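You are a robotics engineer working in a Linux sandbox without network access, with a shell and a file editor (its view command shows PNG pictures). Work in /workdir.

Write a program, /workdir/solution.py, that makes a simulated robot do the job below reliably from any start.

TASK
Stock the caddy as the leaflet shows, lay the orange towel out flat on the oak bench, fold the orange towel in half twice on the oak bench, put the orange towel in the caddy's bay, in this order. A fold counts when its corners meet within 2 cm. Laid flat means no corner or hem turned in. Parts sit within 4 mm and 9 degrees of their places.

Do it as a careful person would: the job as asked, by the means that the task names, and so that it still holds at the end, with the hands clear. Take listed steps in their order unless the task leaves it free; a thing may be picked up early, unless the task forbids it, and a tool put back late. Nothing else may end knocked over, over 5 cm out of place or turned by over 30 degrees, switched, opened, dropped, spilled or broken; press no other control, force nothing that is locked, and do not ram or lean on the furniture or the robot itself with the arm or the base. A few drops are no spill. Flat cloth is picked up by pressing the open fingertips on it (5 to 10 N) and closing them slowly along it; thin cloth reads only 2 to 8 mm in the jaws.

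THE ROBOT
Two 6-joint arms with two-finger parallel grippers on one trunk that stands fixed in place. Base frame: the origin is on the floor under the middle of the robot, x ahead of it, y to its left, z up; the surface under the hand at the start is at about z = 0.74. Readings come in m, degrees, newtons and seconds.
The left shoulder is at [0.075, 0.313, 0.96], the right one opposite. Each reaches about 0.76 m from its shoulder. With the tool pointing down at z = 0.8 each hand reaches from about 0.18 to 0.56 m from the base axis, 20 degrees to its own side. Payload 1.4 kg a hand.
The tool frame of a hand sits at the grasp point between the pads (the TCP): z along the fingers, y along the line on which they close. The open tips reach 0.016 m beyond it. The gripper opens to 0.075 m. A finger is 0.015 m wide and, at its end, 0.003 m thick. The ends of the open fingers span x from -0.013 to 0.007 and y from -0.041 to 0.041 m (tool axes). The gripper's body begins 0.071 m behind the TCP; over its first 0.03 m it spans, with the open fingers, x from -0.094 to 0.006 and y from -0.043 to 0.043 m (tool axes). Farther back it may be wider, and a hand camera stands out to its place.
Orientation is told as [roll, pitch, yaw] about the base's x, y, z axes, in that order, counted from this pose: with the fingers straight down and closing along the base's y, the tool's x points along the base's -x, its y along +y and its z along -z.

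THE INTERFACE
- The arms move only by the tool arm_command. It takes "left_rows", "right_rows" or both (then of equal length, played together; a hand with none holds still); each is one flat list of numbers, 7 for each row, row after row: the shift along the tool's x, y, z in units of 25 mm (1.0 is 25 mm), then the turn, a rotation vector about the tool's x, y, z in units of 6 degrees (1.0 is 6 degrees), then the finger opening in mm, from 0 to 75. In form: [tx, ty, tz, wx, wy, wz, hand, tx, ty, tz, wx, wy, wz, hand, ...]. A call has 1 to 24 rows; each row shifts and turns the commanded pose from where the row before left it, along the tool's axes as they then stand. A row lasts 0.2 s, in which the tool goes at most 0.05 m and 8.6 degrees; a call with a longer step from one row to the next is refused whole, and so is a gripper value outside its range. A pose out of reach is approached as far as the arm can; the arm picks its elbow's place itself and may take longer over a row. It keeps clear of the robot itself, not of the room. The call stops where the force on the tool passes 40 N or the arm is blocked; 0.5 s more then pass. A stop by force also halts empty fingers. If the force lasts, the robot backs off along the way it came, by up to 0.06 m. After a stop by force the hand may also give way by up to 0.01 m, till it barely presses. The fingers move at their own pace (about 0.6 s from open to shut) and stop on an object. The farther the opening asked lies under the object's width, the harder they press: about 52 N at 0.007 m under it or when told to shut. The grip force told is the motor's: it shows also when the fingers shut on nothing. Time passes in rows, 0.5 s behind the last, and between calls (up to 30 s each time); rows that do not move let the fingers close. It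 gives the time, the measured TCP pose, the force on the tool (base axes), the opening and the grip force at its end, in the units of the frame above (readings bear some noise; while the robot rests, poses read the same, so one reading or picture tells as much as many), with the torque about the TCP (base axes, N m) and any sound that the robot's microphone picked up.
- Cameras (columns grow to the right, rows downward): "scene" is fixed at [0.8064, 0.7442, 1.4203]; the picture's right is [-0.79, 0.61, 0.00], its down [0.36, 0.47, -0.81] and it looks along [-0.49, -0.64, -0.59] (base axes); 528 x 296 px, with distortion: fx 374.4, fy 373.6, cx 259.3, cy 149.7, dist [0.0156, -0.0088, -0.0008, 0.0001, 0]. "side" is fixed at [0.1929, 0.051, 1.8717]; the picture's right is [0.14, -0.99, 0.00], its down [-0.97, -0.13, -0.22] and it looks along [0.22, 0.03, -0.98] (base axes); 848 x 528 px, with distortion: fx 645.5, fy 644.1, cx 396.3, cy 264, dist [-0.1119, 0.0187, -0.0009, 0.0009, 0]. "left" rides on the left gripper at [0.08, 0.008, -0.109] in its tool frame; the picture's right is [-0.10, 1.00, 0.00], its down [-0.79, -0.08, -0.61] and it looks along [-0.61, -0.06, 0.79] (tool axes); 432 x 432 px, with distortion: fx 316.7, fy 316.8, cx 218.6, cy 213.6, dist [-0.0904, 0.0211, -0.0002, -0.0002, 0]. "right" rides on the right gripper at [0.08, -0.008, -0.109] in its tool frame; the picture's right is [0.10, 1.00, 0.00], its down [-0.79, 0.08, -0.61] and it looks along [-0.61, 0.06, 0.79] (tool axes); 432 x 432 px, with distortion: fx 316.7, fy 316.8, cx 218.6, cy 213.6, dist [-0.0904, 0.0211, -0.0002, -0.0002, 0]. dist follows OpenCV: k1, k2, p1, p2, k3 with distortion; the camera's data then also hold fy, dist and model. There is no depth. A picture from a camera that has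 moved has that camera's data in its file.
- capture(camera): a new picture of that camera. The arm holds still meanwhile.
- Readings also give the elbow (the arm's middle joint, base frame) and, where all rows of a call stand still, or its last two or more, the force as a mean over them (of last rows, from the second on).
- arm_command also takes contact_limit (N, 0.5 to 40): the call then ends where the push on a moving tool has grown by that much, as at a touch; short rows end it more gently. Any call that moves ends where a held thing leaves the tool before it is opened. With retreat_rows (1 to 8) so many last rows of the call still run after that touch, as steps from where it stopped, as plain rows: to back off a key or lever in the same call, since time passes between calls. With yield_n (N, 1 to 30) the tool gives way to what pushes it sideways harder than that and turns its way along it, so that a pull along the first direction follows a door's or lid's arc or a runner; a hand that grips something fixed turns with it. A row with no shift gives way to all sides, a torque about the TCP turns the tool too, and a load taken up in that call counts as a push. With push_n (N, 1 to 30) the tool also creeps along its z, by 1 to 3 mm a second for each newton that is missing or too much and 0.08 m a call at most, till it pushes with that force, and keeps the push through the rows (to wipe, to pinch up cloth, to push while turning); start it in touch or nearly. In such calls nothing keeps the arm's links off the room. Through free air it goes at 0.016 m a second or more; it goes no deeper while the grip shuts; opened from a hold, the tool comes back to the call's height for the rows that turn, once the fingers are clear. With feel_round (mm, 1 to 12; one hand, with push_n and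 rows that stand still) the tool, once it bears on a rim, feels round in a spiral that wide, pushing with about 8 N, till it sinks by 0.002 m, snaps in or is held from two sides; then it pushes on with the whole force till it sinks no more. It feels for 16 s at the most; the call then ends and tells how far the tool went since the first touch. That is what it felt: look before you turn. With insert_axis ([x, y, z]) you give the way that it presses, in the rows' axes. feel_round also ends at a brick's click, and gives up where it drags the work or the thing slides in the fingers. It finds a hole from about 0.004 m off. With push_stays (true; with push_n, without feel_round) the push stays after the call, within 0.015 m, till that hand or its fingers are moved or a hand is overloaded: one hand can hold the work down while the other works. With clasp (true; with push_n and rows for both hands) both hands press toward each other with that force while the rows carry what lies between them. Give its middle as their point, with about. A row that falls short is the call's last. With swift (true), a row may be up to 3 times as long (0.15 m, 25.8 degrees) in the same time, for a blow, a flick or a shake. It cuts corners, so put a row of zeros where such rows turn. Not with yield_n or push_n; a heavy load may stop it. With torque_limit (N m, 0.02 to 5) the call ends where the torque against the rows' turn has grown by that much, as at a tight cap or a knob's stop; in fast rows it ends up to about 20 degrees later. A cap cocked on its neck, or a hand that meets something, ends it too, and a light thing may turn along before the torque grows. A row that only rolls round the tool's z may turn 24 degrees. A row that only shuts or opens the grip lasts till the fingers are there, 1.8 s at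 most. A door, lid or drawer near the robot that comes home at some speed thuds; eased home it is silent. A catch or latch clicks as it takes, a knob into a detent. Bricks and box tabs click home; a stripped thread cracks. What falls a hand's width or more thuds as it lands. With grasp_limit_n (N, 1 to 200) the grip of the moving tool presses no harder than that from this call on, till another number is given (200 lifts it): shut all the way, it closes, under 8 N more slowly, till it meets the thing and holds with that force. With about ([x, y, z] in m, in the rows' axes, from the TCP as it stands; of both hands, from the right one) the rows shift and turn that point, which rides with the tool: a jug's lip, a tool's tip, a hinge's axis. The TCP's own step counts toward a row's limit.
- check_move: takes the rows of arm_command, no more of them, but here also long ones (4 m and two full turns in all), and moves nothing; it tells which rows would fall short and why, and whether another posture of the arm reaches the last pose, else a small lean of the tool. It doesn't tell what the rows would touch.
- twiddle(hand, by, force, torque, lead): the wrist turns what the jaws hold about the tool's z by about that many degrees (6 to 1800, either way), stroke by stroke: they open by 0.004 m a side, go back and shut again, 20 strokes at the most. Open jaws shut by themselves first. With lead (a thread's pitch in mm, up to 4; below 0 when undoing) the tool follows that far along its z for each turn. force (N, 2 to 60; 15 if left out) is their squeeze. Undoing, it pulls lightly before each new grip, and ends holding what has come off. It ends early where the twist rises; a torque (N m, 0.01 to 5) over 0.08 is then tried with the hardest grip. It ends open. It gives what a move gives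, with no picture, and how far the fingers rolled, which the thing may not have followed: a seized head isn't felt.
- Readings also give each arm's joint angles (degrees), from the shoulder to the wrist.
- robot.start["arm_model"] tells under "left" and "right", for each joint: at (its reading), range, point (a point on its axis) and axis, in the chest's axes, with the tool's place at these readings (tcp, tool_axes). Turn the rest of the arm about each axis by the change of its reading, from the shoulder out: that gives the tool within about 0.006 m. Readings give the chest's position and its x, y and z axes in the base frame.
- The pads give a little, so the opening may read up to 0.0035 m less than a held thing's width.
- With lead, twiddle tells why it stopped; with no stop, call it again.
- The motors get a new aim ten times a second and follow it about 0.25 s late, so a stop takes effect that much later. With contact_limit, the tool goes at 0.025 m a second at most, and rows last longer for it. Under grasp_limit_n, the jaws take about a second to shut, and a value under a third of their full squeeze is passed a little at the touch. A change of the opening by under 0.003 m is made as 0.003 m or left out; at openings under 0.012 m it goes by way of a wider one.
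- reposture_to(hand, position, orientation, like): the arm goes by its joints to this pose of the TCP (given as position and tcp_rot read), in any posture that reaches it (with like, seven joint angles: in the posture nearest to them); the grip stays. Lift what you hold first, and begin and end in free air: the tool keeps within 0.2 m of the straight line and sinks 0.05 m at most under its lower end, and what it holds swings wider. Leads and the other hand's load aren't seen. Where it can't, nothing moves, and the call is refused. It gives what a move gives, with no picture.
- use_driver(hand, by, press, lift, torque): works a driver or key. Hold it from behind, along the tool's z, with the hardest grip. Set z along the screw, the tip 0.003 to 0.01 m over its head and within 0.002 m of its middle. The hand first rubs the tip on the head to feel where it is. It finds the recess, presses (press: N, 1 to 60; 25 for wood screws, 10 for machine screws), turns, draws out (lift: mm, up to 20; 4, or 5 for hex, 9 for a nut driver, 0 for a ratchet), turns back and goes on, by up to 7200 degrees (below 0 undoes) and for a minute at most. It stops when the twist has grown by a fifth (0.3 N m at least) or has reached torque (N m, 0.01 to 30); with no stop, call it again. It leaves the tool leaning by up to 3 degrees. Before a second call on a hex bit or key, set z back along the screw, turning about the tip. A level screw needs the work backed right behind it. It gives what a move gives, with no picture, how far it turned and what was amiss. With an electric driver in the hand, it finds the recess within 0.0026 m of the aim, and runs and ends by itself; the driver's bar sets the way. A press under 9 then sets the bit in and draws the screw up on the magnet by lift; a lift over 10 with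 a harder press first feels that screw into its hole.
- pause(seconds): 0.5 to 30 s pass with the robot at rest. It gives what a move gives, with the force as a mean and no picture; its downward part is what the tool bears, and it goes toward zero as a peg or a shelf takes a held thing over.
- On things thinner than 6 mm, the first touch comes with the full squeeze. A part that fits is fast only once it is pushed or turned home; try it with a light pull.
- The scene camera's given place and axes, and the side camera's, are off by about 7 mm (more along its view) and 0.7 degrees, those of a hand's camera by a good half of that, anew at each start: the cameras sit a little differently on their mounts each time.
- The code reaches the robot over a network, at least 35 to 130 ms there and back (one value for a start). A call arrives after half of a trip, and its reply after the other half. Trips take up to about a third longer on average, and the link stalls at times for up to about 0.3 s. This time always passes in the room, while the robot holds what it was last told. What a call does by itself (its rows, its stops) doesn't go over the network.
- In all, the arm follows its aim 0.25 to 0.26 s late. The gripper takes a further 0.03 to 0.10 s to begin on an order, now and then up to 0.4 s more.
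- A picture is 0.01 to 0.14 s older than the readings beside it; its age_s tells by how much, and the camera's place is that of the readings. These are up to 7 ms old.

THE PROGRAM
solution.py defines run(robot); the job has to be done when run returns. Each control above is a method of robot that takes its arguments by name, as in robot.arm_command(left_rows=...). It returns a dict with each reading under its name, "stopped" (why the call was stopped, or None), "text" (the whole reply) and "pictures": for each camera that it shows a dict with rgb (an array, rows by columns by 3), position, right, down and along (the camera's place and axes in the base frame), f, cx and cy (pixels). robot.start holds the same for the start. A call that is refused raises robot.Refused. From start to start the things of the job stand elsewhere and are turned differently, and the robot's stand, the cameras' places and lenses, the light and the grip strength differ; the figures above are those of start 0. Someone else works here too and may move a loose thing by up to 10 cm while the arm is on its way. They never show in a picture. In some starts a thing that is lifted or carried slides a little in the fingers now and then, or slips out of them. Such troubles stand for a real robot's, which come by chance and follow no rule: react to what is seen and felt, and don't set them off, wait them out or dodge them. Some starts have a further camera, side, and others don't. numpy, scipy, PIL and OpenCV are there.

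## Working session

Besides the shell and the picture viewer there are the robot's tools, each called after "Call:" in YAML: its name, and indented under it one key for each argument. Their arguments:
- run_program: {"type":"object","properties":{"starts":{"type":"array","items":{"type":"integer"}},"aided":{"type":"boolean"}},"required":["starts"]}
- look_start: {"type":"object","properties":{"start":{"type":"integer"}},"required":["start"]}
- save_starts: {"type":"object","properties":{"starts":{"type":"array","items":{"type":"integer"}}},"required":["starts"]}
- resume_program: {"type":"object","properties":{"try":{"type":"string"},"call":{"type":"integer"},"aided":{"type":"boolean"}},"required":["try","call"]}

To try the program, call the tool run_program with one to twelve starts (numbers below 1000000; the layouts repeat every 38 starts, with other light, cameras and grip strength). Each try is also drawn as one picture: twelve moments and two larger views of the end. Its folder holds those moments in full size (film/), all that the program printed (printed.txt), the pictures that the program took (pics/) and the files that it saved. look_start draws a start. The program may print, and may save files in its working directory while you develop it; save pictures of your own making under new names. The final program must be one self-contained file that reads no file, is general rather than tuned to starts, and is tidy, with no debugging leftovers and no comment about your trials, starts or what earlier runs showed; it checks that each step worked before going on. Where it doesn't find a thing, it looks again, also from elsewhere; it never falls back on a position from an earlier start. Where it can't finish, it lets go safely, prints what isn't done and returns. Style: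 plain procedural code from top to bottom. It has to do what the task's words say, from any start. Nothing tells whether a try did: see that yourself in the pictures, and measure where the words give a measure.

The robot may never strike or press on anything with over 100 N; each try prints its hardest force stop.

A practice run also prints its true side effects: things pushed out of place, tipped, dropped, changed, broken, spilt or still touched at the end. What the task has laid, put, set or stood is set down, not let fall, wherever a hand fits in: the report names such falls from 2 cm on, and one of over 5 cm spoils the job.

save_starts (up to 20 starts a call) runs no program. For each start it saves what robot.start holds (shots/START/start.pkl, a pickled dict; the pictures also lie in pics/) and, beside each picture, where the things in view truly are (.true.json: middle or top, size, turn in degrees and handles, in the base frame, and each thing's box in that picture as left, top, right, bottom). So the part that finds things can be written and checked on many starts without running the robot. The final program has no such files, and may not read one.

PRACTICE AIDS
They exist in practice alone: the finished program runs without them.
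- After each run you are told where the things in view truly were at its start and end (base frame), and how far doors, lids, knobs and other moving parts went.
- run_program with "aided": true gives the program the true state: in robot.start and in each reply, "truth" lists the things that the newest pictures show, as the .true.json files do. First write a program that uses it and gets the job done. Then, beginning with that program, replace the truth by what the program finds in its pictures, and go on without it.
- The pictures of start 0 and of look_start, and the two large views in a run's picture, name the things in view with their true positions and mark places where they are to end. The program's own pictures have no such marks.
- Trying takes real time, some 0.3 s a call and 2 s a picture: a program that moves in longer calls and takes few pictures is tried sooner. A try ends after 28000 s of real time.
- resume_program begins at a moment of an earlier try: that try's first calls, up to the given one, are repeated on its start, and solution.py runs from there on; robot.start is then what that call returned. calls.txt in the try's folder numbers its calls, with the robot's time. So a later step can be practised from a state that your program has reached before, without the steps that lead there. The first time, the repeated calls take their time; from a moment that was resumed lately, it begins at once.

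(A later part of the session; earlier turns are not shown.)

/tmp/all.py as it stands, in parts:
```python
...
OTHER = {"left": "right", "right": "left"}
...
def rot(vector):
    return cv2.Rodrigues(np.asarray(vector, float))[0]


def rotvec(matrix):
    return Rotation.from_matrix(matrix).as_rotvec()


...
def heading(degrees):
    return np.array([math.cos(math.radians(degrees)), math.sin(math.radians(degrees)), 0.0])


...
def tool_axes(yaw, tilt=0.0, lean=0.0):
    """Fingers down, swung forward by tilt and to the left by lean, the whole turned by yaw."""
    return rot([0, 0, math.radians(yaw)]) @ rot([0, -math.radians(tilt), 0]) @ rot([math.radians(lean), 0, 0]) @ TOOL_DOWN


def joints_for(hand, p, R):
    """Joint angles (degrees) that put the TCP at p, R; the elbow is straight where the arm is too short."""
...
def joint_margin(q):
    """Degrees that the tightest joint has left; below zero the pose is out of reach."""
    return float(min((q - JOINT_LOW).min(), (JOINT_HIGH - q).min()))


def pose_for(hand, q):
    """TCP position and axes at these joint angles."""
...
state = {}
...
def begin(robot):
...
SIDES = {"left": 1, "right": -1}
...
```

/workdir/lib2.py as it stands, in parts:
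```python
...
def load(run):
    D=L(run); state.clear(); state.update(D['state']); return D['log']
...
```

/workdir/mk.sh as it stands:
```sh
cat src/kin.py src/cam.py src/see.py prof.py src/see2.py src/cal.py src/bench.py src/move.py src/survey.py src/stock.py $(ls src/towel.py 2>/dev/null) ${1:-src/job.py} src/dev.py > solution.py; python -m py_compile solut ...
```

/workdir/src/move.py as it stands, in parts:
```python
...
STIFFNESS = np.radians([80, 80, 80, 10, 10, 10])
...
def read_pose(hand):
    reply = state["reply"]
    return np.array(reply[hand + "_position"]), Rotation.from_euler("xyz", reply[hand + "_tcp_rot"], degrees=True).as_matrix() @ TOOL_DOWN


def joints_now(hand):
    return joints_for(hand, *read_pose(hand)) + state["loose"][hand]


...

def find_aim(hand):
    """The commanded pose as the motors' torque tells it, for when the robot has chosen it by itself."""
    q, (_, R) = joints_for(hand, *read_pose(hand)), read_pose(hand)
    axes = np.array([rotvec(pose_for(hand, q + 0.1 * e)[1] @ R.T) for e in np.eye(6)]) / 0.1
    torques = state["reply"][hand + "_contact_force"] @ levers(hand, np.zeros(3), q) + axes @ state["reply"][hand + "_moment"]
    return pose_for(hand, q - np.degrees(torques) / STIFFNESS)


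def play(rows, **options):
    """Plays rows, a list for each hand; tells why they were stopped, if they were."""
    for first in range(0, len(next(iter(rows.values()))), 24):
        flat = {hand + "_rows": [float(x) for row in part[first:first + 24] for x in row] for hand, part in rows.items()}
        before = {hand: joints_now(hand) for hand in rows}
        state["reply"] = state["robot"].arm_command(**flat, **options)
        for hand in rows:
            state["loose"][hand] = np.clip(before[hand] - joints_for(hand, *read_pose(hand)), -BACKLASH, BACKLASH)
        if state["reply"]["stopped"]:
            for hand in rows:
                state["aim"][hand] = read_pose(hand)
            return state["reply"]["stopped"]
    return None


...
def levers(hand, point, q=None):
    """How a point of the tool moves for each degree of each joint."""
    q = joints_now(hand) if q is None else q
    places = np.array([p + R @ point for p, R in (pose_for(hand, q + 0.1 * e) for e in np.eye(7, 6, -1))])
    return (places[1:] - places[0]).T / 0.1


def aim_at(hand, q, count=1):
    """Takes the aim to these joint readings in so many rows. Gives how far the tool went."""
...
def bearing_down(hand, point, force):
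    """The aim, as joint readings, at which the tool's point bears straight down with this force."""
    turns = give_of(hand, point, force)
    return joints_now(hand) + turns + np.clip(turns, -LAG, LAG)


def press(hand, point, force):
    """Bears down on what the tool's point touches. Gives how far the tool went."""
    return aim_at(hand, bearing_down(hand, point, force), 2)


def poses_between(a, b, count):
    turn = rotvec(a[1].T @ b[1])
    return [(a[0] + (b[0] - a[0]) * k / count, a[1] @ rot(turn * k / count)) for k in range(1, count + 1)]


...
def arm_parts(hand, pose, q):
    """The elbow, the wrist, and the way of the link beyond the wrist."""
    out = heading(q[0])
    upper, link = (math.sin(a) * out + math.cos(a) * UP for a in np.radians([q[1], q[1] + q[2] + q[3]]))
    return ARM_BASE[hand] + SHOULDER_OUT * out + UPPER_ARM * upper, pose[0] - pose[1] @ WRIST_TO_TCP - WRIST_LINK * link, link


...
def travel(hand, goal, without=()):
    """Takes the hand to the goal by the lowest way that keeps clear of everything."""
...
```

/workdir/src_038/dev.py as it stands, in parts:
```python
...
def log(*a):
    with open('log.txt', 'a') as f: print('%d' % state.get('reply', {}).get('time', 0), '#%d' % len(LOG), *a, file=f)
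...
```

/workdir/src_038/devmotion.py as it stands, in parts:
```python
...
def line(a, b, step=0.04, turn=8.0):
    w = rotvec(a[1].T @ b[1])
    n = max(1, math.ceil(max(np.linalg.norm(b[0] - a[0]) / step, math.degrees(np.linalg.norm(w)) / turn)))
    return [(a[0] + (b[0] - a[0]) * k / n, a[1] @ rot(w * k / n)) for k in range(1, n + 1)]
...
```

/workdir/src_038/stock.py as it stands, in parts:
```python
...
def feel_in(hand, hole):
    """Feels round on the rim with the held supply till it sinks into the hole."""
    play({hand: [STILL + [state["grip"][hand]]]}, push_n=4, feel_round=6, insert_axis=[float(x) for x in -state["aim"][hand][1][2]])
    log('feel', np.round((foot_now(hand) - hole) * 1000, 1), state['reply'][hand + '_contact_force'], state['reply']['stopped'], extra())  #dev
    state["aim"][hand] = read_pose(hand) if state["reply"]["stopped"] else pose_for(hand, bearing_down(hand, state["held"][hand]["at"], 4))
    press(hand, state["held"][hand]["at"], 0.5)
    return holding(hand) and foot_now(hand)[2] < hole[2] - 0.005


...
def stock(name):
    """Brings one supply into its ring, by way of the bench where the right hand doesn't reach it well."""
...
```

```bash
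cd /workdir && grep AIM runs/039_start0/log.txt | cut -c1-260 | awk 'NR%2==0' | head -40
```

```text
2 #0 AIM r read [ 4.6 -0.3  0.9] found [-6.5  1.4  1.6] [ 0.1  2.3 -0.1] q [ 0.21  0.64 -0.55  2.2  -0.27  0.28] dq [ 0.25  0.66 -0.86 -0.16 -0.2   0.23] [1.8, -0.1, 0.1] None False
4 #2 AIM r read [-2.1 -0.1  1.7] found [8.1 4.  4.9] [ 0.7 -2.3 -0.1] q [ 0.29 -0.39 -0.53 -1.36  0.76  0.51] dq [ 0.06 -0.17 -0.15  0.63 -0.22  0.05] [-1.3, -0.9, -0.8] None False
6 #4 AIM r read [-0.6 -1.1  1.7] found [-3.2  2.7  0.1] [1.1 0.7 0.2] q [-0.   -0.26  0.37  0.12  1.28 -0.01] dq [-0.25 -0.43  0.25 -0.04  0.42 -0.48] [0.4, -0.9, 0.6] None False
8 #6 AIM r read [4.6 1.4 0.9] found [3.5 0.4 0.4] [-0.5 -0.   0.1] q [-0.05  0.91 -1.08  0.4  -0.42 -0.08] dq [ 0.01  0.82 -1.2   0.14 -0.36 -0.18] [0.1, 0.3, 0.5] None False
19 #8 AIM l read [-3.  -1.7  1.5] found [10.9  4.3  7.3] [ 1.6 -3.7 -0.3] q [-0.04 -1.14  0.06 -2.79  1.    0.25] dq [-0.13 -0.71  0.7   0.04 -0.11 -0.35] [-2.0, -0.9, -1.7] None False
26 #10 AIM l read [ 0.8  0.2 -4.9] found [-9.  -3.  -4.5] [-1.   2.8 -0.6] q [-0.03  0.73  0.32  1.89 -0.66  0.55] dq [ 0.16  0.76  0.09 -0.24 -0.32  0.25] [1.4, 0.7, -0.1] None False
33 #11 AIM r read [-3.2 -4.2  0.4] found [13.3  0.5  1.5] [ 1.  -3.6 -0.4] q [-0.46 -0.79  0.54 -3.47  0.16 -0.04] dq [-0.42 -0.68  1.03 -0.1  -0.1  -0.65] [-2.3, -0.7, 0.1] None False
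39 #13 AIM r read [-1.7 -1.4  1.9] found [15.6  7.6  3.1] [ 2.3 -4.5  0.8] q [ 0.07 -1.21  0.52 -4.29  0.54 -0.78] dq [-0.2  -1.04  1.11 -0.58  0.2   0.09] [-2.5, -1.5, -0.2] None False
45 #15 AIM r read [ 4.2 -4.6 -0.4] found [-12.2  -1.6   1.3] [0.8 3.9 0. ] q [-0.77  1.16 -0.55  3.29 -0.68 -0.71] dq [-0.62  1.03 -1.12 -0.1   0.05 -0.52] [2.6, -0.1, 0.7] None False
60 #16 AIM l read [-1.  -3.1 -6.2] found [-15.9  -3.6 -16.6] [-0.3  4.9 -0.2] q [-0.31  1.15 -0.11  3.81 -0.3  -0.35] dq [-0.27  0.99 -0.66  0.78 -0.17 -0.23] [2.6, 0.1, 0.0] None False
63 #17 AIM l read [-2.2 -1.   3.4] found [15.8  4.2 17.4] [ 0.5 -4.2  0.7] q [ 0.22 -0.83 -0.59 -2.73  0.76  0.07] dq [-0.1  -0.63  0.08  0.96  0.04 -0.17] [-3.1, -0.8, 0.5] None False
71 #18 AIM l read [ 1.2 -0.5  5.9] found [ 5.6 -6.7  9.2] [-1.6 -1.   0.2] q [ 0.13 -0.45 -0.94 -0.44 -0.12 -0.15] dq [ 0.12 -0.71 -0.71  1.34 -0.06  0.02] [-1.3, 1.8, 1.7] None False
74 #19 AIM l read [-0.3  0.2  1.4] found [-2.7  2.6 -2.3] [ 1.   0.5 -0.1] q [-0.17  0.08 -0.13  1.16  0.18  0.06] dq [-0.19 -0.25 -0.3   0.86  0.33  0.27] [-0.2, 0.2, 1.5] None False
76 #19 AIM l read [ 0.3 -0.7  2.2] found [ 0.5  3.4 -0.1] [ 1.2 -0.1  0.2] q [-0.02 -0.16 -0.35  1.42  0.8   0.37] dq [-0.2  -0.26 -0.51  0.97  0.33  0.26] [-0.2, -0.8, 0.3] None False
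78 #19 AIM l read [ 3.4 -5.   7.3] found [ 0.5  1.5 -0.6] [ 0.9 -0.2 -0. ] q [-0.11  0.09 -0.4   0.92  0.59  0.4 ] dq [-0.21 -0.63 -0.74  0.28  0.32  0.23] [-0.8, 0.4, 3.2] None False
80 #19 AIM l read [ 1.8 -3.2  2.7] found [-0.1 -2.5  0.3] [-0.1 -0.2 -0.4] q [-0.24  0.21 -0.34 -0.02  0.    0.15] dq [-0.18 -0.06 -0.44 -0.09  0.27 -0.04] [-0.2, 0.4, 1.3] None False
87 #20 AIM l read [-0.7  0.7  2.1] found [9.4 4.5 2.9] [ 1.  -2.6  0.1] q [ 0.17 -0.37 -0.77 -1.68  0.06  0.11] dq [ 0.22 -0.21 -0.28  0.38 -0.03  0.03] [-1.8, -0.5, -1.2] None False
92 #21 AIM r read [-0.6  0.9  4.7] found [1.1 1.8 2.8] [ 0.7 -0.6 -0.1] q [ 0.03 -0.66  0.23 -0.55  0.04  0.11] dq [ 0.03 -0.89  0.14  0.09  0.29  0.01] [-0.2, -0.3, 1.1] None False
95 #22 AIM r read [-1.7 -1.3  0.4] found [-3.9  3.6 -0.4] [0.7 0.4 0.5] q [ 0.48 -0.14  0.34 -0.45  0.75  0.1 ] dq [ 0.22 -0.26  0.34  0.13 -0.37  0.08] [0.5, -0.8, 0.7] None False
97 #22 AIM r read [-5.5 -3.7 -5.4] found [-6.7 -8.5 -3. ] [-2.1  1.1  0.4] q [ 0.16  0.21  0.6   1.45 -0.61 -0.28] dq [ 0.3   0.54  0.62  0.19 -0.15 -0.02] [0.1, 1.0, -1.7] None False
99 #22 AIM r read [-2.8  0.6 -3.9] found [-9.1 -6.8 -3.7] [-1.9  1.5  0.3] q [ 0.41  0.37  0.56  1.51 -0.27  0.1 ] dq [ 0.4   0.43  0.32 -0.43 -0.11  0.25] [0.9, 1.0, -0.9] None False
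102 #22 AIM r read [-3.5 -1.4 -6.9] found [-0.7 -4.6 -1.8] [-1.  -0.1  0.5] q [-0.01 -0.02  0.51  0.16 -0.72 -0.63] dq [ 0.21  0.6   0.81 -0.69  0.13 -0.22] [-0.4, 0.9, -2.7] None False
107 #24 AIM r read [ 1.1 -0.9  3.6] found [-3.1 -1.3  2.6] [-0.   0.6 -0.6] q [-0.13 -0.31  0.02  0.93  0.09  0.45] dq [-0.19 -0.39 -0.11  0.14  0.02  0.43] [0.7, 0.0, 0.1] None False
110 #24 AIM r read [ 0.7 -0.7  3.4] found [34.3  5.7 13.2] [ 1.8 -8.3 -0.8] q [-0.27 -1.03 -0.84 -6.63 -0.48  0.45] dq [-0.15 -0.51  0.16 -0.02  0.03  0.37] [-4.9, -1.0, -0.3] None False
112 #24 AIM r read [1.5 0.2 4.3] found [10.1  1.3  4.4] [ 0.6 -2.5  0.1] q [-0.13 -0.52 -0.11 -1.95 -0.05 -0.25] dq [-0.08 -0.57  0.07 -0.11  0.13  0.14] [-1.4, -0.1, 0.5] None False
114 #24 AIM r read [1.1 0.2 5.9] found [ 2.2 -0.7  4.8] [ 0.1 -0.8 -0. ] q [-0.11 -0.68  0.14 -0.22 -0.1  -0.12] dq [-0.04 -0.79  0.11  0.07  0.07  0.1 ] [-0.2, 0.2, 0.4] None False
116 #24 AIM r read [1.7 0.2 7.1] found [-0.  -2.1  2.7] [-0.2 -0.1 -0. ] q [-0.17 -0.39  0.12  0.24 -0.18 -0.17] dq [-0.07 -0.81 -0.12  0.23  0.07  0.08] [0.1, 0.4, 1.3] None False
118 #24 AIM r read [ 1.6 -0.7  8. ] found [-2.7 -3.3  5.9] [-0.3  0.5 -0.2] q [-0.22 -0.7  -0.    1.26 -0.19 -0.04] dq [-0.16 -0.88 -0.2   0.47  0.08  0.09] [0.7, 0.4, 0.4] None False
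120 #24 AIM r read [1.2 0.2 7.1] found [ 3.2 -8.2  4.4] [-1.3 -0.9 -0.2] q [-0.52 -0.64  0.18 -0.05 -1.4  -0.5 ] dq [-0.05 -0.9   0.06  0.24  0.07  0.1 ] [-0.4, 1.4, 0.9] None False
122 #24 AIM r read [ 1.8 -0.  10.8] found [3.4 2.  1.9] [ 0.5 -0.9  0.3] q [ 0.06 -0.25 -0.   -0.72  0.24 -0.21] dq [-0.09 -1.16 -0.33  0.78  0.07  0.06] [-0.7, -0.5, 3.1] None False
125 #24 AIM r read [ 1.  -0.1  7.3] found [3.7 4.6 4.2] [ 0.8 -0.9 -0.1] q [ 0.22 -0.29 -0.46 -0.36  0.46  0.37] dq [-0.02 -0.63 -0.5   0.84 -0.11  0.13] [-0.6, -0.9, 1.3] None False
```

```bash
cd /workdir && grep -h " feel " runs/03[458]_start*/log.txt | cut -c1-260 | head -14; python - <<'E'
p='src/move.py'; s=open(p).read()
i=s.index('def find_aim'); j=s.index('def play(')
s=s[:i]+s[j:]
s=s.replace('''        if state["reply"]["stopped"]:
            for hand in rows:
                state["aim"][hand] = read_pose(hand)
            return state["reply"]["stopped"]
''','''        if state["reply"]["stopped"] or "out of reach" in state["reply"]["text"]:
            for hand in rows:
                state["aim"][hand] = read_pose(hand)
            return state["reply"]["stopped"] or "out of reach"
''')
s=s.replace('''def poses_between(''','''def relax(hand):
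    """Gives way to the force on the tool, for when the robot has moved the aim by itself."""
    for _ in range(4):
        state["aim"][hand], force = read_pose(hand), np.array(state["reply"][hand + "_contact_force"])
        if np.linalg.norm(force) < 4.5:
            return
        aim_at(hand, joints_for(hand, *read_pose(hand)) + 0.6 * np.degrees(force @ levers(hand, np.zeros(3))) / STIFFNESS, 2)
    state["aim"][hand] = read_pose(hand)


def poses_between(''')
open(p,'w').write(s)
p='src/stock.py'; s=open(p).read()
s=s.replace('''    state["aim"][hand] = read_pose(hand) if state["reply"]["stopped"] else pose_for(hand, bearing_down(hand, state["held"][hand]["at"], 4))
    press(hand, state["held"][hand]["at"], 0.5)
''','''    relax(hand)
''')
open(p,'w').write(s)
E
grep -n "bearing_down" src/*.py; grep -h "out of reach" runs/03[458]_start*/log.txt | sed 's/.*out of reach//' | sed 's/row [0-9]*//g; s/short by.*//' | sort | uniq -c | sort -rn | head; grep -c "out of reach" runs/03[458]_start*/log.txt | tr '\n' ' '
```

```text
402 #55 feel [ 3.2 -0.2 -3. ] [-1.9, 1.2, 3.5] None the right tool went since the first touch: [-0.0086, -0.0025, -0.0019]
433 #57 feel [ -0.4   3.1 -21.9] [-5.6, -2.5, 2.6] None the right tool went since the first touch: [-0.0025, 0.0021, 0.0005]
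605 #78 feel [15.6 -5.9 -0.4] [0.8, -0.4, 4.2] None the right tool went since the first touch: [-0.0043, -0.0047, 0.0007]
714 #90 feel [ -2.3  -0.6 -20. ] [-1.7, -0.3, 5.7] None the right tool went since the first touch: [-0.004, 0.0019, 0.0016]
128 #25 feel [  0.2  -0.5 -20.8] [-0.1, 1.0, 1.1] stopped in row 1 (right hand): it sank and bears again, or is held from two sides; the commanded pose is now the measured one the right tool went since the first touch: [0.0024, -0.0004, -0.0207]
367 #56 feel [ -1.1   1.5 -19.3] [-3.9, -2.2, 3.3] None the right tool went since the first touch: [-0.0028, 0.0016, 0.0004]
430 #64 feel [ -3.2   1.7 -21.4] [0.1, 0.3, 0.1] stopped in row 1 (right hand): it sank and bears again, or is held from two sides; the commanded pose is now the measured one the right tool went since the first touch: [-0.0039, 0.0021, -0.0217]
207 #35 feel [  0.8   0.8 -21.1] [-0.2, -0.1, 0.9] stopped in row 1 (right hand): it sank and bears again, or is held from two sides; the commanded pose is now the measured one the right tool went since the first touch: [0.0, 0.0007, -0.0202]
385 #56 feel [  1.8   0.9 -23.3] [-4.3, -1.5, 2.7] None the right tool went since the first touch: [-0.0024, 0.0018, 0.0006]
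130 #24 feel [ -2.7   1.6 -21.3] [1.4, 0.1, -0.7] stopped in row 1 (right hand): it sank and bears again, or is held from two sides; the commanded pose is now the measured one the right tool went since the first touch: [-0.0042, 0.0033, -0.0215]
466 #65 feel [ 2.6  2.5 -0.3] [-1.0, -2.2, 5.1] None the right tool went since the first touch: [-0.0026, 0.0025, -0.0002]
494 #67 feel [ 2.5 -2.1 -0.1] [1.6, -1.3, 5.0] None the right tool went since the first touch: [-0.001, -0.0012, -0.0002]
525 #69 feel [ 3.   0.3 -0.4] [2.0, -0.9, 5.6] None the right tool went since the first touch: [-0.0029, -0.0006, -0.0005]
554 #71 feel [ 0.2  3.7 -0.2] [0.1, -1.1, 4.8] None the right tool went since the first touch: [-0.0043, 0.0033, -0.0004]
src/move.py:122:def bearing_down(hand, point, force):
src/move.py:130:    return aim_at(hand, bearing_down(hand, point, force), 2)
    138 , approached as far as the arm can:  (: the arm would meet the robot's body; 
     59 , approached as far as the arm can:  (: the arm would meet the other arm; 
     40 , approached as far as the arm can:  (: joint 4 at its end (1 is at the shoulder); 
      6 , approached as far as the arm can:  (: the arm can't take that pose from this posture; 
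runs/034_start76/log.txt:2 runs/034_start77/log.txt:2 runs/034_start78/log.txt:3 runs/034_start79/log.txt:4 runs/034_start82/log.txt:7 runs/034_start83/log.txt:12 runs/034_start84/log.txt:1 runs/034_start85/log.txt:12 runs/034_start89/log.txt:2 runs/034_start90/log.txt:2 runs/034_start96/log.txt:0 runs/034_start98/log.txt:0 runs/035_start118/log.txt:0 runs/035_start125/log.txt:14 runs/035_start129/log.txt:5 runs/035_start130/log.txt:4 runs/035_start131/log.txt:20 runs/035_start132/log.txt:24 runs/035_start133/log.txt:8 runs/035_start137/log.txt:0 runs/035_start138/log.txt:8 runs/035_start144/log.txt:5 runs/035_start149/log.txt:3 runs/035_start151/log.txt:0 runs/038_start152/log.txt:0 runs/038_start153/log.txt:20 runs/038_start154/log.txt:4 runs/038_start155/log.txt:14 runs/038_start160/log.txt:13 runs/038_start161/log.txt:11 runs/038_start165/log.txt:12 runs/038_start168/log.txt:9 runs/038_start170/log.txt:0 runs/038_start172/log.txt:7 runs/038_start174/log.txt:5 runs/038_start176/log.txt:10 
```

```bash
cd /workdir && cat > t75.py <<'E'
import sys,re,glob,collections
for run in sys.argv[1:]:
  for f in sorted(glob.glob('runs/%s_start*/log.txt'%run)):
    st='stock'; out=collections.OrderedDict()
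    for l in open(f):
        w=l.split()
        if len(w)<3: continue
        if w[2] in('pair','fold1','fold2','stow','shove','draw','open','tray','unfold','trim'): st=w[2]
        if w[2]=='TOWEL' and w[3] in('pinched','hung','taut','lain','opened','seen','1pinched','2pinched','3pinched','over','low','down'): st=st.split('>')[0]+'>'+w[3]
        if 'out of reach' in l:
            m=re.search(r'move (\w) (\d+) (t?)\s*\[(.*?)\] \[(.*?)\]',l); why=re.search(r'\(row \d+: (.*?);',l).group(1)
            why='body' if 'body' in why else 'other' if 'other' in why else why[:7]
            rows=re.findall(r'row (\d+):',l)
            out.setdefault((st,why),[]).append('%s%s/%s:%d'%(m.group(1),rows[0],m.group(2),max(abs(float(x)) for x in m.group(5).split())) if m else '?')
    print(f[5:17],' ; '.join('%s %s %s'%(k[0],k[1],','.join(v[:4])+('…%d'%len(v) if len(v)>4 else '')) for k,v in out.items()))
E
python t75.py 035 038
```

```text
035_start118 
035_start125 pair other r6/38:132,r1/24:149,r6/38:119,r1/22:137…5 ; pair body ?,l1/4:8,r1/4:29 ; fold1>down body l6/9:9,r6/9:8 ; fold1>opened body l1/10:36,r1/10:27,l5/11:43,r5/11:40
035_start129 pair other r15/18:58,r2/13:60 ; stow body r1/14:31,r1/20:50,r1/20:42
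035_start130 fold1>opened body l3/8:16,r3/8:17 ; fold2 body ? ; stow body r1/6:24
035_start131 pair>taut body l1/29:24,r1/29:23 ; pair>lain body l1/11:23,r1/11:20 ; pair>opened body l1/9:50,r1/9:33,l1/10:73,r1/10:62 ; pair other r4/34:84,r19/23:49,r17/19:17,r1/6:32…8 ; pair>opened other l18/32:148,l6/16:66 ; fold1>opened body l6/9:12,r6/9:8
035_start132 pair other r4/36:119,r1/20:137,r17/20:34 ; stow body r12/20:37 ; draw>opened joint 4 r3/7:45,r2/7:52,r2/7:56,r2/7:52…20
035_start133 pair body ? ; pair other r4/30:11,r16/20:45,r4/11:36,r6/37:100…5 ; fold1>opened body l8/9:2,r8/9:5
035_start137 
035_start138 fold1>down body l8/9:5,r8/9:5 ; fold1>opened body l1/9:29,r1/9:32,l4/10:32,r4/10:29 ; stow body r12/20:45,r13/20:40
035_start144 stock body l5/6:7 ; pair other r16/18:11 ; fold1>opened body l8/9:3,r8/9:2 ; fold2 body ?
035_start149 stock joint 4 r2/45:200 ; pair other r4/37:156,r1/24:174
035_start151 
038_start152 
038_start153 stock body r2/7:65,r2/6:54,r2/7:66,r1/7:67…15 ; fold1>down body l6/9:11,r6/9:5 ; fold1>opened body l1/10:51,r1/10:54 ; fold2>2pinched other l3/19:182
038_start154 fold2>2pinched other l5/19:162,l5/19:169 ; fold1>opened body l7/9:5,r7/9:3
038_start155 stock body r5/6:3 ; pair other r2/34:126 ; fold1>opened body l5/9:13,r5/9:10,l4/8:13,r4/8:11…8 ; fold2>2pinched other l3/19:184,l4/18:166 ; fold1>down body l6/9:11,r6/9:17
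038_start160 pair body ?,?,? ; pair other r1/29:149,r1/26:167 ; pair>opened joint 4 l1/8:48,r1/8:25 ; fold1>opened body l5/9:15,r5/9:10 ; fold2 body ? ; fold2>2pinched other l6/19:152 ; open body l1/8:16,r1/8:18
038_start161 pair body l1/11:15,r1/11:25 ; fold2 body ? ; fold2>2pinched other l12/18:74,l14/20:68 ; fold2>opened joint 4 l1/12:65 ; open body l1/7:9,r1/7:23,?,?…5
038_start165 fold1>down body l6/9:9,r6/9:4,l8/9:7,r8/9:0 ; fold1>opened body l1/11:59,r1/11:55,l6/9:33,r6/9:20…6 ; fold2>2pinched other l4/18:161,l3/18:175
038_start168 pair other r11/43:118,r1/58:136,r15/47:126,r1/61:144 ; pair>opened joint 4 l4/7:21,r4/7:17,l5/7:3,r5/7:21 ; fold2>2pinched other l12/19:73
038_start170 
038_start172 pair>pinched joint 4 l7/19:191,r7/19:90 ; pair>hung joint 4 l2/15:47,r2/15:60 ; pair>opened joint 4 l1/11:12,r1/11:90 ; fold2>2pinched other l13/19:68
038_start174 pair other r1/30:131,r1/21:147 ; fold2>2pinched other l14/19:59 ; fold1>opened body l2/8:22,r2/8:20
038_start176 pair body ?,l1/8:11,r1/8:16 ; pair other r6/39:136,r1/24:154 ; pair>opened joint 4 l6/7:4,r6/7:19 ; fold1>opened body l1/9:25,r1/9:22 ; fold2 body ?
```

```bash
cd /workdir && ls runs/038_start153; sed -n 100,104p runs/038_start153/calls.txt | cut -c1-300; grep -n -B8 -A6 "robot's body" runs/038_start165/log.txt | cut -c1-250 | sed -n 1,40p; grep -n -B14 -A3 "robot's body" runs/038_start153/log.txt | cut -c1-250 | sed -n 1,24p
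```

```text
calls.txt
film
film.png
fold1.pkl
fold2.pkl
laid.pkl
log.pkl
log.txt
pics
printed.txt
room.pkl
solution.py
stocked.pkl
100 157.2 s arm_command
101 158.2 s arm_command
102 159.3 s arm_command
103 160.3 s arm_command
104 161.3 s arm_command
896-929 #115 nudge l [-1.6  1.2 -0.7] [ 0.2 -0.7  0.4] 
897-930 #115 nudge l [-1.8  1.7 -1.6] [ 0.1 -1.3  0.6] 
898-930 #115 down left [   0.2483    0.1546    0.7522 -133.8114   24.2951    7.3131] [   0.2488    0.1552    0.7536 -134.3899   24.        7.4246]
899-931 #116 nudge r [-1.  -0.3 -0.2] [-0.5  0.7  0.8] 
900-932 #116 nudge r [-2.3 -1.2 -1.1] [0.2 2.2 0.2] 
901-933 #116 nudge r [-1.7 -1.6 -0.8] [ 1.   2.7 -1. ] 
902-933 #116 down right [  0.2553  -0.0557   0.755  135.8991  30.3848 -16.0107] [  0.2543  -0.0577   0.7556 135.6101  30.     -14.8492]
903-933 #117 TOWEL down [[229, 197, 743], [244, -117, 743], [266, -98, 785], [259, 164, 767]] 0.51 0.785 
904:936 #117 move l 9 t [0.237  0.1655 0.768 ] [ 7.7 -9.  -1.2] 38.6  left hand out of reach, approached as far as the arm can: row 6 (row 6: the arm would meet the robot's body; short by 0.006 m and 0.0 degrees)
905:936 #117 move r 9 t [ 0.2421 -0.0748  0.7693] [ 4.1  4.3 -2. ] 38.0  left hand out of reach, approached as far as the arm can: row 6 (row 6: the arm would meet the robot's body; short by 0.006 m and 0.0 degrees)
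906-936 #117 TOWEL opened [[227, 198, 743], [237, -116, 743], [238, -117, 749], [231, 187, 766]] 0.52 0.766 
907:937 #117 move l 10 t [0.2435 0.1621 0.7701] [ 35.8 -33.3 -11.1] 59.6 stopped in row 3 (left hand): the arm was blocked (hand on the robot's body); the commanded pose is now the measured one stops so far: 1
908:937 #117 move r 10 t [ 0.2445 -0.073   0.7706] [ 27.5  27.6 -12.7] 60.1 stopped in row 3 (left hand): the arm was blocked (hand on the robot's body); the commanded pose is now the measured one stops so far: 1
909-937 #117 station 4.0 {'l': [0.228, 0.173, 0.813, -133.846, 25.0, 0.0], 'r': [0.235, -0.076, 0.815, 135.899, 34.0, 0.0]}
910:938 #117 move l 11  [0.2434 0.162  0.7701] [ 14.  -12.7 -59.1] 59.6  left hand out of reach, approached as far as the arm can: row 1 (row 1: the arm would meet the robot's body; short by 0.014 m and 0.0 degrees) | stops so far: 1
911:938 #117 move r 11  [ 0.2384 -0.0791  0.7756] [ -0.2   0.7 -55.5] 60.1  left hand out of reach, approached as far as the arm can: row 1 (row 1: the arm would meet the robot's body; short by 0.014 m and 0.0 degrees) | stops so far: 1
912-938 #117 travel r 0.03 0.01 [-0.027  0.075]
913-946 #117 move r 35  [ 0.2868 -0.393   0.9784] [-3.2 -3.   8.4] 60.1  stops so far: 1
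914-946 #117 travel l 0.0 0.006 [-0.037  0.046]
915-951 #117 move l 22  [0.1895 0.0761 0.9847] [-4.1  1.3  2.3] 74.5  stops so far: 1
916-951 #118 travel l 0.0 0.017 [0.045 0.161]
917-953 #118 move l 7  [0.3323 0.1119 0.9729] [ 3.8 -0.3 -3.2] 74.5  stops so far: 1
--
1564-1579 #183 down left [   0.26      0.1568    0.7534 -134.9539   18.0772    7.5793] [   0.2596    0.1581    0.7534 -135.5815   18.        7.4246]
1565-1579 #183 MOVED orange towel [0.313, 0.042, 0.748] [0.302, 0.04, 0.747] None
1566-1581 #184 nudge r [-1.4 -0.6 -1.8] [-1.5  1.1  1.5] 
1567-1582 #184 nudge r [-1.9 -0.8 -0.2] [ 1.7  0.4 -1.3] 
1568-1583 #184 nudge r [-1.3 -1.2 -0.3] [ 2.1  1.5 -0.5] 
1569-1584 #184 nudge r [-1.9 -0.8  1.1] [2.  2.3 0. ] 
1570-1584 #184 down right [  0.23    -0.0511   0.7553 134.2421  42.1096  -8.1454] [  0.2304  -0.0518   0.7551 134.4185  42.      -7.4246]
1571-1584 #185 TOWEL down [[249, -86, 788], [218, -110, 754], [240, 205, 743], [270, 166, 761]] 0.51 0.788 
1572:1586 #185 move l 9 t [0.2465 0.1703 0.7703] [ 7.1 -5.8  0.4] 52.7  left hand out of reach, approached as far as the arm can: row 8 (row 8: the arm would meet the robot's body; short by 0.003 m and 0.0 degrees) | stops so far: 2, the hardest at 4
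1573:1586 #185 move r 9 t [ 0.2147 -0.0768  0.77  ] [ 0.6 -0.5 -0.5] 52.9  left hand out of reach, approached as far as the arm can: row 8 (row 8: the arm would meet the robot's body; short by 0.003 m and 0.0 degrees) | stops so far: 2, the hardest a
1574-1586 #185 TOWEL opened [[211, -110, 751], [215, -111, 745], [238, 205, 743], [241, 194, 751]] 0.52 0.758 
1575:1588 #185 move l 9 t [0.2518 0.1732 0.7835] [ 33.7 -24.1   1.5] 59.4  right hand out of reach, approached as far as the arm can: row 6 (row 6: the arm would meet the robot's body; short by 0.005 m and 1.0 degrees) | stops so far: 2, the hardest 
1576:1588 #185 move r 9 t [ 0.2132 -0.0824  0.7812] [20.6 14.8 -1.3] 59.6  right hand out of reach, approached as far as the arm can: row 6 (row 6: the arm would meet the robot's body; short by 0.005 m and 1.0 degrees) | stops so far: 2, the hardest 
1577-1588 #185 station 4.6 {'l': [0.239, 0.176, 0.813, -134.884, 25.0, 0.0], 'r': [0.209, -0.071, 0.815, 134.242, 43.0, 0.0]}
1578:1589 #185 move l 9  [0.2309 0.182  0.8027] [ -9.8   4.6 -27.1] 59.8  left hand out of reach, approached as far as the arm can: row 4 (row 4: the arm would meet the robot's body; short by 0.005 m and 1.0 degrees) | stops so far: 2, the hardest at
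1579:1589 #185 move r 9  [ 0.2042 -0.0883  0.8047] [-10.1 -11.8 -25.7] 59.8  left hand out of reach, approached as far as the arm can: row 4 (row 4: the arm would meet the robot's body; short by 0.005 m and 1.0 degrees) | stops so far: 2, the hardest
1580-1589 #185 travel r 0.24 -0.002 [0.005 0.075]
489-603 #82 nudge l [ 0.4 -0.5 -1.2] [-0.9  1.7  1.8] 
490-604 #82 nudge l [ 0.  -0.  -0.1] [-0.8  0.3  2.9] 
491-604 #82 down green [ 1.2  1.1 -1.2]
492-608 #82 move l 7  [ 0.3    -0.1128  0.8624] [ 2.8 -0.8  2.6] 64.0  
493-608 #83 stood green m0.83 n69 err[ 0.3 -0.4 -0.5] tilt 0
494-608 #83 plan right green 10.1 (50, 0.052, 13.8, 13.3, 0.041)
495-608 #83 travel l 0.0 0.038 [0.05  0.075]
496-614 #83 move l 20  [0.2855 0.3896 0.972 ] [-4.5 -0.4  2. ] 64.0  
497-614 #83 travel r 0.0 0.004 [0.074 0.026]
498-618 #83 move r 18  [ 0.2439 -0.0731  0.9002] [ 1.1  0.1 -4.9] 72.4  
499-618 #84 pick green m0.77 n70 err[ 1.   0.1 -0.8] tilt 0
500-618 #84 travel r 0.24 -0.007 [0.022 0.015]
501-623 #84 move r 17  [ 0.3005 -0.1171  0.8724] [-0.5  0.8  1.2] 72.4  
502-623 #85 again green m1.00 n40 err[-0.4  0.6 -1.2] tilt 0
503:624 #85 move r 7  [ 0.2999 -0.118   0.8568] [-1.2 -0.1 65.6] 72.4  right hand out of reach, approached as far as the arm can: row 2 (row 2: the arm would meet the robot's body; short by 0.012 m and 0.0 degrees)
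504-625 #85 nudge r [-0.1 -0.8 -4.8] [-0.7 -0.5 -0.8] 
505-626 #85 nudge r [-0.2 -0.6 -5.2] [-1.7 -1.8  0.5] 
506-628 #85 nudge r [ 1.1  0.3 -4.7] [-1.7 -0.7  0.7] 
507-629 #85 nudge r [ 0.6  0.7 -3.2] [-0.7 -0.7  0.3] 
508-630 #85 nudge r [ 0.4  0.3 -4.3] [-1.4 -1.  -0.2] 
509-631 #85 nudge r [ 1.   1.7 -2.7] [-0.1 -1.   0.6] 
510-632 #85 gripped green 0.0
511-635 #85 move r 4  [ 0.3033 -0.1187  0.8759] [ 2.2 -0.8  4.7] 72.4  
512-635 #85 plan right green 10.1 (50, 0.052, 13.8, 13.3, 0.041)
```

```bash
cd /workdir && cat > /tmp/exp_body.py <<'E'
def run(robot):
    begin(robot)
    rng = np.random.default_rng(int(abs(robot.start['right_position'][0]) * 1e4))
    out = []
    home = {h: read_pose(h) for h in OTHER}
    for h in OTHER:
        side = SIDES[h]
        for k in OTHER:
            travel(k, (np.array([0.25, SIDES[k] * 0.42, 1.02]), tool_axes(SIDES[k] * 25, 0)))
        n = 0
        while n < 130:
            y, z = side * rng.uniform(-0.15, 0.44), rng.choice([0.757, 0.77, 0.785, 0.81, 0.85, 0.9, 0.97], p=[.2, .2, .2, .15, .1, .1, .05])
            yaw, tilt, lean = rng.uniform(-170, 170), rng.uniform(-12, 60), rng.choice([0, 0, rng.uniform(-35, 35)])
            R = rot(heading(yaw) * math.radians(lean)) @ tool_axes(yaw, tilt)
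            xs = [x for x in np.arange(0.40, 0.12, -0.014) if joint_margin(joints_for(h, np.array([x, y, z]), R)) > 1]
            if len(xs) < 3 or xs[-1] > 0.3: continue
            p0, R0 = state['aim'][h]; rows = []; g = float(rng.choice([10, 60]))
            q0, q1 = joints_now(h), joints_for(h, np.array([xs[0], y, z]), R)
            poses = [pose_for(h, q0 + (q1 - q0) * s) for s in (0.33, 0.66)] + [(np.array([x, y, z]), R) for x in xs]
            for p, Rk in poses:
                rows += [*((p - p0) @ R0 / 0.025), *(np.degrees(rotvec(R0.T @ Rk)) / 6), g]; p0, R0 = p, Rk
            try: r = robot.check_move(**{h + '_rows': [float(v) for v in rows]})
            except Exception as e: log('REF', e); n += 1; continue
            out.append((h, poses, g, r['text'])); n += 1
            if n < 6: log(r['text'])
    pickle.dump(out, open('body.pkl', 'wb'))
E
sh mk.sh /tmp/exp_body.py
```

```text
(no output)
```

Call:
run_program:
  starts: [0,1,2]
  aided: true

```text
start 0: the program ran to its end; ended at 43 s after 264 calls; force stops 0; side effects: none; picture: runs/040_start0/film.png
truly, at the start (base frame, m): grey cleaning caddy middle [0.407, -0.29, 0.754], turned -10.0 degrees; blue screen spray middle [0.515, 0.417, 0.808], turned -93.0 degrees; red air blower middle [0.44, 0.419, 0.808], turned -93.0 degrees; white swab tube middle [0.446, 0.347, 0.787], turned -93.0 degrees; yellow key brush middle [0.605, 0.29, 0.794], turned 172.0 degrees; green gel tub middle [0.345, 0.425, 0.772], turned -93.0 degrees; purple lube bottle middle [0.318, 0.354, 0.786], turned -93.0 degrees; pink keycap puller middle [0.381, 0.351, 0.798], turned -93.0 degrees; orange towel middle [0.464, 0.112, 0.758], its own corners [[0.428, 0.151, 0.743],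 [0.353, 0.051, 0.75], [0.599, 0.05, 0.743], [0.55, 0.24, 0.744]], 38% lying open; oak bench top [0.607, 0.03, 0.74], turned -90.0 degrees; caddy's bay top [0.396, -0.347, 0.746], turned -10.0 degrees; beige supplies tray middle [0.418, 0.387, 0.746], turned -93.0 degrees
truly, at the end (base frame, m): grey cleaning caddy middle [0.407, -0.29, 0.754], turned -10.0 degrees; blue screen spray middle [0.515, 0.417, 0.808], turned -93.0 degrees; red air blower middle [0.44, 0.419, 0.808], turned -93.0 degrees; white swab tube middle [0.446, 0.347, 0.787], turned -93.0 degrees; yellow key brush middle [0.605, 0.29, 0.794], turned 172.0 degrees; green gel tub middle [0.345, 0.425, 0.772], turned -93.0 degrees; purple lube bottle middle [0.318, 0.354, 0.786], turned -93.0 degrees; pink keycap puller middle [0.381, 0.351, 0.798], turned -93.0 degrees; orange towel middle [0.464, 0.112, 0.758], its own corners [[0.428, 0.151, 0.743], [0.353, 0.051, 0.75], [0.599, 0.05, 0.743], [0.55, 0.24, 0.744]], 38% lying open; oak bench top [0.607, 0.03, 0.74], turned -90.0 degrees; caddy's bay top [0.396, -0.347, 0.746], turned -10.0 degrees; light tiles lead middle [0.442, -0.637, 1.012]; light tiles plug middle [0.5, -0.623, 1.0], turned -180.0 degrees; beige supplies tray middle [0.418, 0.387, 0.746], turned -93.0 degrees

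start 1: the program ran to its end; ended at 21 s after 264 calls; force stops 0; side effects: none; picture: runs/040_start1/film.png
truly, at the start (base frame, m): grey cleaning caddy middle [0.46, -0.345, 0.754], turned -93.0 degrees; blue screen spray middle [0.426, 0.383, 0.808], turned -83.0 degrees; red air blower middle [0.351, 0.372, 0.808], turned -83.0 degrees; white swab tube middle [0.37, 0.302, 0.787], turned -83.0 degrees; yellow key brush middle [0.633, 0.315, 0.794], turned 119.0 degrees; green gel tub middle [0.257, 0.36, 0.772], turned -83.0 degrees; purple lube bottle middle [0.243, 0.286, 0.786], turned -83.0 degrees; pink keycap puller middle [0.305, 0.294, 0.798], turned -83.0 degrees; orange towel middle [0.35, 0.088, 0.758], its own corners [[0.304, 0.114, 0.743], [0.292, -0.018, 0.748], [0.483, 0.074, 0.743], [0.372, 0.226, 0.744]], 38% lying open; oak bench top [0.557, 0.03, 0.74], turned -90.0 degrees; caddy's bay top [0.401, -0.342, 0.746], turned -93.0 degrees; beige supplies tray middle [0.336, 0.336, 0.746], turned -83.0 degrees; caddy leaflet middle [0.679, 0.039, 0.873], turned -85.0 degrees
truly, at the end (base frame, m): grey cleaning caddy middle [0.46, -0.345, 0.754], turned -93.0 degrees; blue screen spray middle [0.426, 0.383, 0.808], turned -83.0 degrees; red air blower middle [0.351, 0.372, 0.808], turned -83.0 degrees; white swab tube middle [0.37, 0.302, 0.787], turned -83.0 degrees; yellow key brush middle [0.633, 0.315, 0.794], turned 119.0 degrees; green gel tub middle [0.257, 0.36, 0.772], turned -83.0 degrees; purple lube bottle middle [0.243, 0.286, 0.786], turned -83.0 degrees; pink keycap puller middle [0.305, 0.294, 0.798], turned -83.0 degrees; orange towel middle [0.35, 0.088, 0.758], its own corners [[0.304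, 0.114, 0.743], [0.292, -0.018, 0.748], [0.483, 0.074, 0.743], [0.372, 0.226, 0.744]], 38% lying open; oak bench top [0.557, 0.03, 0.74], turned -90.0 degrees; caddy's bay top [0.401, -0.342, 0.746], turned -93.0 degrees; light tiles lead middle [0.392, -0.637, 1.012]; light tiles plug middle [0.45, -0.623, 1.0], turned -180.0 degrees; beige supplies tray middle [0.336, 0.336, 0.746], turned -83.0 degrees

start 2: the program ran to its end; ended at 42 s after 264 calls; force stops 0; side effects: none; picture: runs/040_start2/film.png
truly, at the start (base frame, m): grey cleaning caddy middle [0.507, -0.415, 0.754], turned -79.0 degrees; blue screen spray middle [0.488, 0.375, 0.808], turned -86.0 degrees; red air blower middle [0.413, 0.368, 0.808], turned -86.0 degrees; white swab tube middle [0.428, 0.297, 0.787], turned -86.0 degrees; yellow key brush middle [0.512, 0.277, 0.798], turned 142.0 degrees; green gel tub middle [0.318, 0.361, 0.772], turned -86.0 degrees; purple lube bottle middle [0.301, 0.287, 0.786], turned -86.0 degrees; pink keycap puller middle [0.363, 0.292, 0.798], turned -86.0 degrees; orange towel middle [0.391, 0.036, 0.758], its own corners [[0.355, 0.076, 0.743], [0.303, -0.049, 0.748], [0.511, -0.017, 0.743], [0.448, 0.17, 0.744]], 39% lying open; oak bench top [0.607, -0.02, 0.74], turned -90.0 degrees; caddy's bay top [0.45, -0.426, 0.746], turned -79.0 degrees; beige supplies tray middle [0.396, 0.332, 0.746], turned -86.0 degrees
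truly, at the end (base frame, m): grey cleaning caddy middle [0.507, -0.415, 0.754], turned -79.0 degrees; blue screen spray middle [0.488, 0.375, 0.808], turned -86.0 degrees; red air blower middle [0.413, 0.368, 0.808], turned -86.0 degrees; white swab tube middle [0.428, 0.297, 0.787], turned -86.0 degrees; yellow key brush middle [0.512, 0.277, 0.798], turned 142.0 degrees; green gel tub middle [0.318, 0.361, 0.772], turned -86.0 degrees; purple lube bottle middle [0.301, 0.287, 0.786], turned -86.0 degrees; pink keycap puller middle [0.363, 0.292, 0.798], turned -86.0 degrees; orange towel middle [0.391, 0.036, 0.758], its own corners [[0.355, 0.076, 0.743], [0.303, -0.049, 0.748], [0.511, -0.017, 0.743], [0.448, 0.17, 0.744]], 39% lying open; oak bench top [0.607, -0.02, 0.74], turned -90.0 degrees; caddy's bay top [0.45, -0.426, 0.746], turned -79.0 degrees; beige supplies tray middle [0.396, 0.332, 0.746], turned -86.0 degrees; light tiles lead middle [0.442, -0.687, 1.012]; light tiles plug middle [0.5, -0.673, 1.0], turned -180.0 degrees
```

```bash
cd /workdir && grep -v " move \| travel " runs/040_start0/log.txt | cut -c1-700 | head -24
```

```text
5 #0 left hand would fall short: row 13, 14, 15, 16, 17, 18, 19, 20, 21, 22 (row 13: the arm would meet the robot's body; short by 0.015 m and 0.0 degrees; no clear posture reaches the last pose from here)
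5 #0 left hand would fall short: row 18, 19, 20, 21 (row 18: the arm would meet the robot's body; short by 0.011 m and 0.0 degrees; no clear posture reaches the last pose from here)
5 #0 left hand would fall short: row 18, 19, 20, 21 (row 18: the arm would meet the robot's body; short by 0.016 m and 0.0 degrees; no clear posture reaches the last pose from here)
5 #0 left hand would fall short: row 14, 15, 16, 17, 18, 19, 20, 21, 22 (row 14: the arm would meet the robot's body; short by 0.006 m and 0.0 degrees; no clear posture reaches the last pose from here)
5 #0 left hand would fall short: row 12, 13, 14, 15, 16, 17, 18, 19, 20, 21, 22 (row 12: the arm would meet the robot's body; short by 0.004 m and 0.0 degrees; no clear posture reaches the last pose from here)
25 #0 right hand would fall short: row 17, 18, 19, 20, 21, 22 (row 17: the arm would meet the robot's body; short by 0.007 m and 0.0 degrees; no clear posture reaches the last pose from here)
25 #0 right hand would fall short: row 14, 15, 16, 17, 18, 19 (row 14: the arm would meet the robot's body; short by 0.01 m and 0.0 degrees; no clear posture reaches the last pose from here)
25 #0 right hand would fall short: row 14, 15, 16, 17, 18, 19, 20, 21, 22 (row 14: the arm would meet the robot's body; short by 0.014 m and 0.0 degrees; no clear posture reaches the last pose from here)
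25 #0 right hand would fall short: row 16, 17 (row 16: the arm would meet the robot's body; short by 0.008 m and 0.0 degrees; no clear posture reaches the last pose from here; it does with the tool turned by [-20.0, 22.0, 3.0] degrees about the base axes)
25 #0 right hand would fall short: row 12, 13 (row 12: the arm would meet the robot's body; short by 0.08 m and 0.0 degrees; no clear posture reaches the last pose from here)
25 #0 END real 143 cpu 2
```

```bash
cd /workdir && cat > t76.py <<'E'
from lib2 import *
import re,glob,pickle,collections
import matplotlib; matplotlib.use('Agg')
E
python -c "import matplotlib" 2>&1; cat > t76.py <<'E'
from lib2 import *
import re,glob,pickle,collections
B=[];F=[];cnt=collections.Counter()
for f in sorted(glob.glob('runs/040_start*/body.pkl')):
    for h,poses,g,t in pickle.load(open(f,'rb')):
        m=re.search(r'\(row (\d+): (.*?); short by ([\d.]+) m and ([\d.]+)',t)
        if not m: cnt['ok']+=1; F+= [(h,p,g) for p in poses[2:]]; continue
        k=int(m.group(1))-1; why=m.group(2); cnt[why]+=1
        F+=[(h,p,g) for p in poses[2:k]]
        if 'body' in why and k>2 and float(m.group(3))<0.03 and poses[k-1][0][0]-poses[k][0][0]<0.015:
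            B.append((h,(poses[k][0]+[min(float(m.group(3)),0.014),0,0],poses[k][1]),g,f[14]))
print(cnt,len(B),len(F))
pickle.dump((B,F),open('/tmp/body.pkl','wb'))
# plot for each boundary pose the hand's points, right hand mirrored
im=np.full((1000,1500,3),255,np.uint8)
def pts(h,pose,g):
    p,R=pose; own=np.array([[x,y,-0.12] for x in(-0.094,0.006) for y in(-0.1,0.1)]+[[0.11,0,-0.118],[0,0,0.016]]); P=p+own@R.T
    q=joints_for(h,p,R); e,w,l=arm_parts(h,pose,q)
    P=np.vstack([P,w]); P[:,1]*=SIDES[h]; return P
cols=[(255,0,0),(255,0,0),(255,140,0),(255,140,0),(0,0,255),(0,160,0),(0,0,0)]
for h,pose,g,s in B:
    P=pts(h,pose,g); k=np.argmin(P[:,0]+0.04*(np.arange(7)==6)*-1)
    x,y,z=P[k]
    cv2.circle(im,(int(300+y*1500),int(500-x*1500)),4,cols[k],-1)
    cv2.circle(im,(int(300+y*1500),int(1000-(z-0.72)*1500)),4,cols[k],-1)
    cv2.circle(im,(int(1000+x*1500),int(1000-(z-0.72)*1500)),4,cols[k],-1)
for v in np.arange(-0.1,0.5,0.1): cv2.line(im,(int(300+v*1500),0),(int(300+v*1500),1000),(200,200,200)); cv2.putText(im,'y%.1f'%v,(int(300+v*1500),20),0,.5,(0,0,0))
for v in np.arange(0,0.31,0.05): cv2.line(im,(0,int(500-v*1500)),(1000,int(500-v*1500)),(200,200,200)); cv2.putText(im,'x%.2f'%v,(0,int(500-v*1500)),0,.5,(0,0,0)); cv2.line(im,(int(1000+v*1500),500),(int(1000+v*1500),1000),(200,200,200)); cv2.putText(im,'x%.2f'%v,(int(1000+v*1500),520),0,.5,(0,0,0))
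for v in np.arange(0.75,1.06,0.05): cv2.line(im,(0,int(1000-(v-.72)*1500)),(1500,int(1000-(v-.72)*1500)),(200,200,200)); cv2.putText(im,'z%.2f'%v,(0,int(1000-(v-.72)*1500)),0,.5,(0,0,0))
cv2.imwrite('v/a.png',im[...,::-1])
E
python t76.py
```

```text
Traceback (most recent call last):
  File "<string>", line 1, in <module>
    import matplotlib
ModuleNotFoundError: No module named 'matplotlib'
Counter({"the arm would meet the robot's body": 656, 'ok': 124}) 631 9112
```

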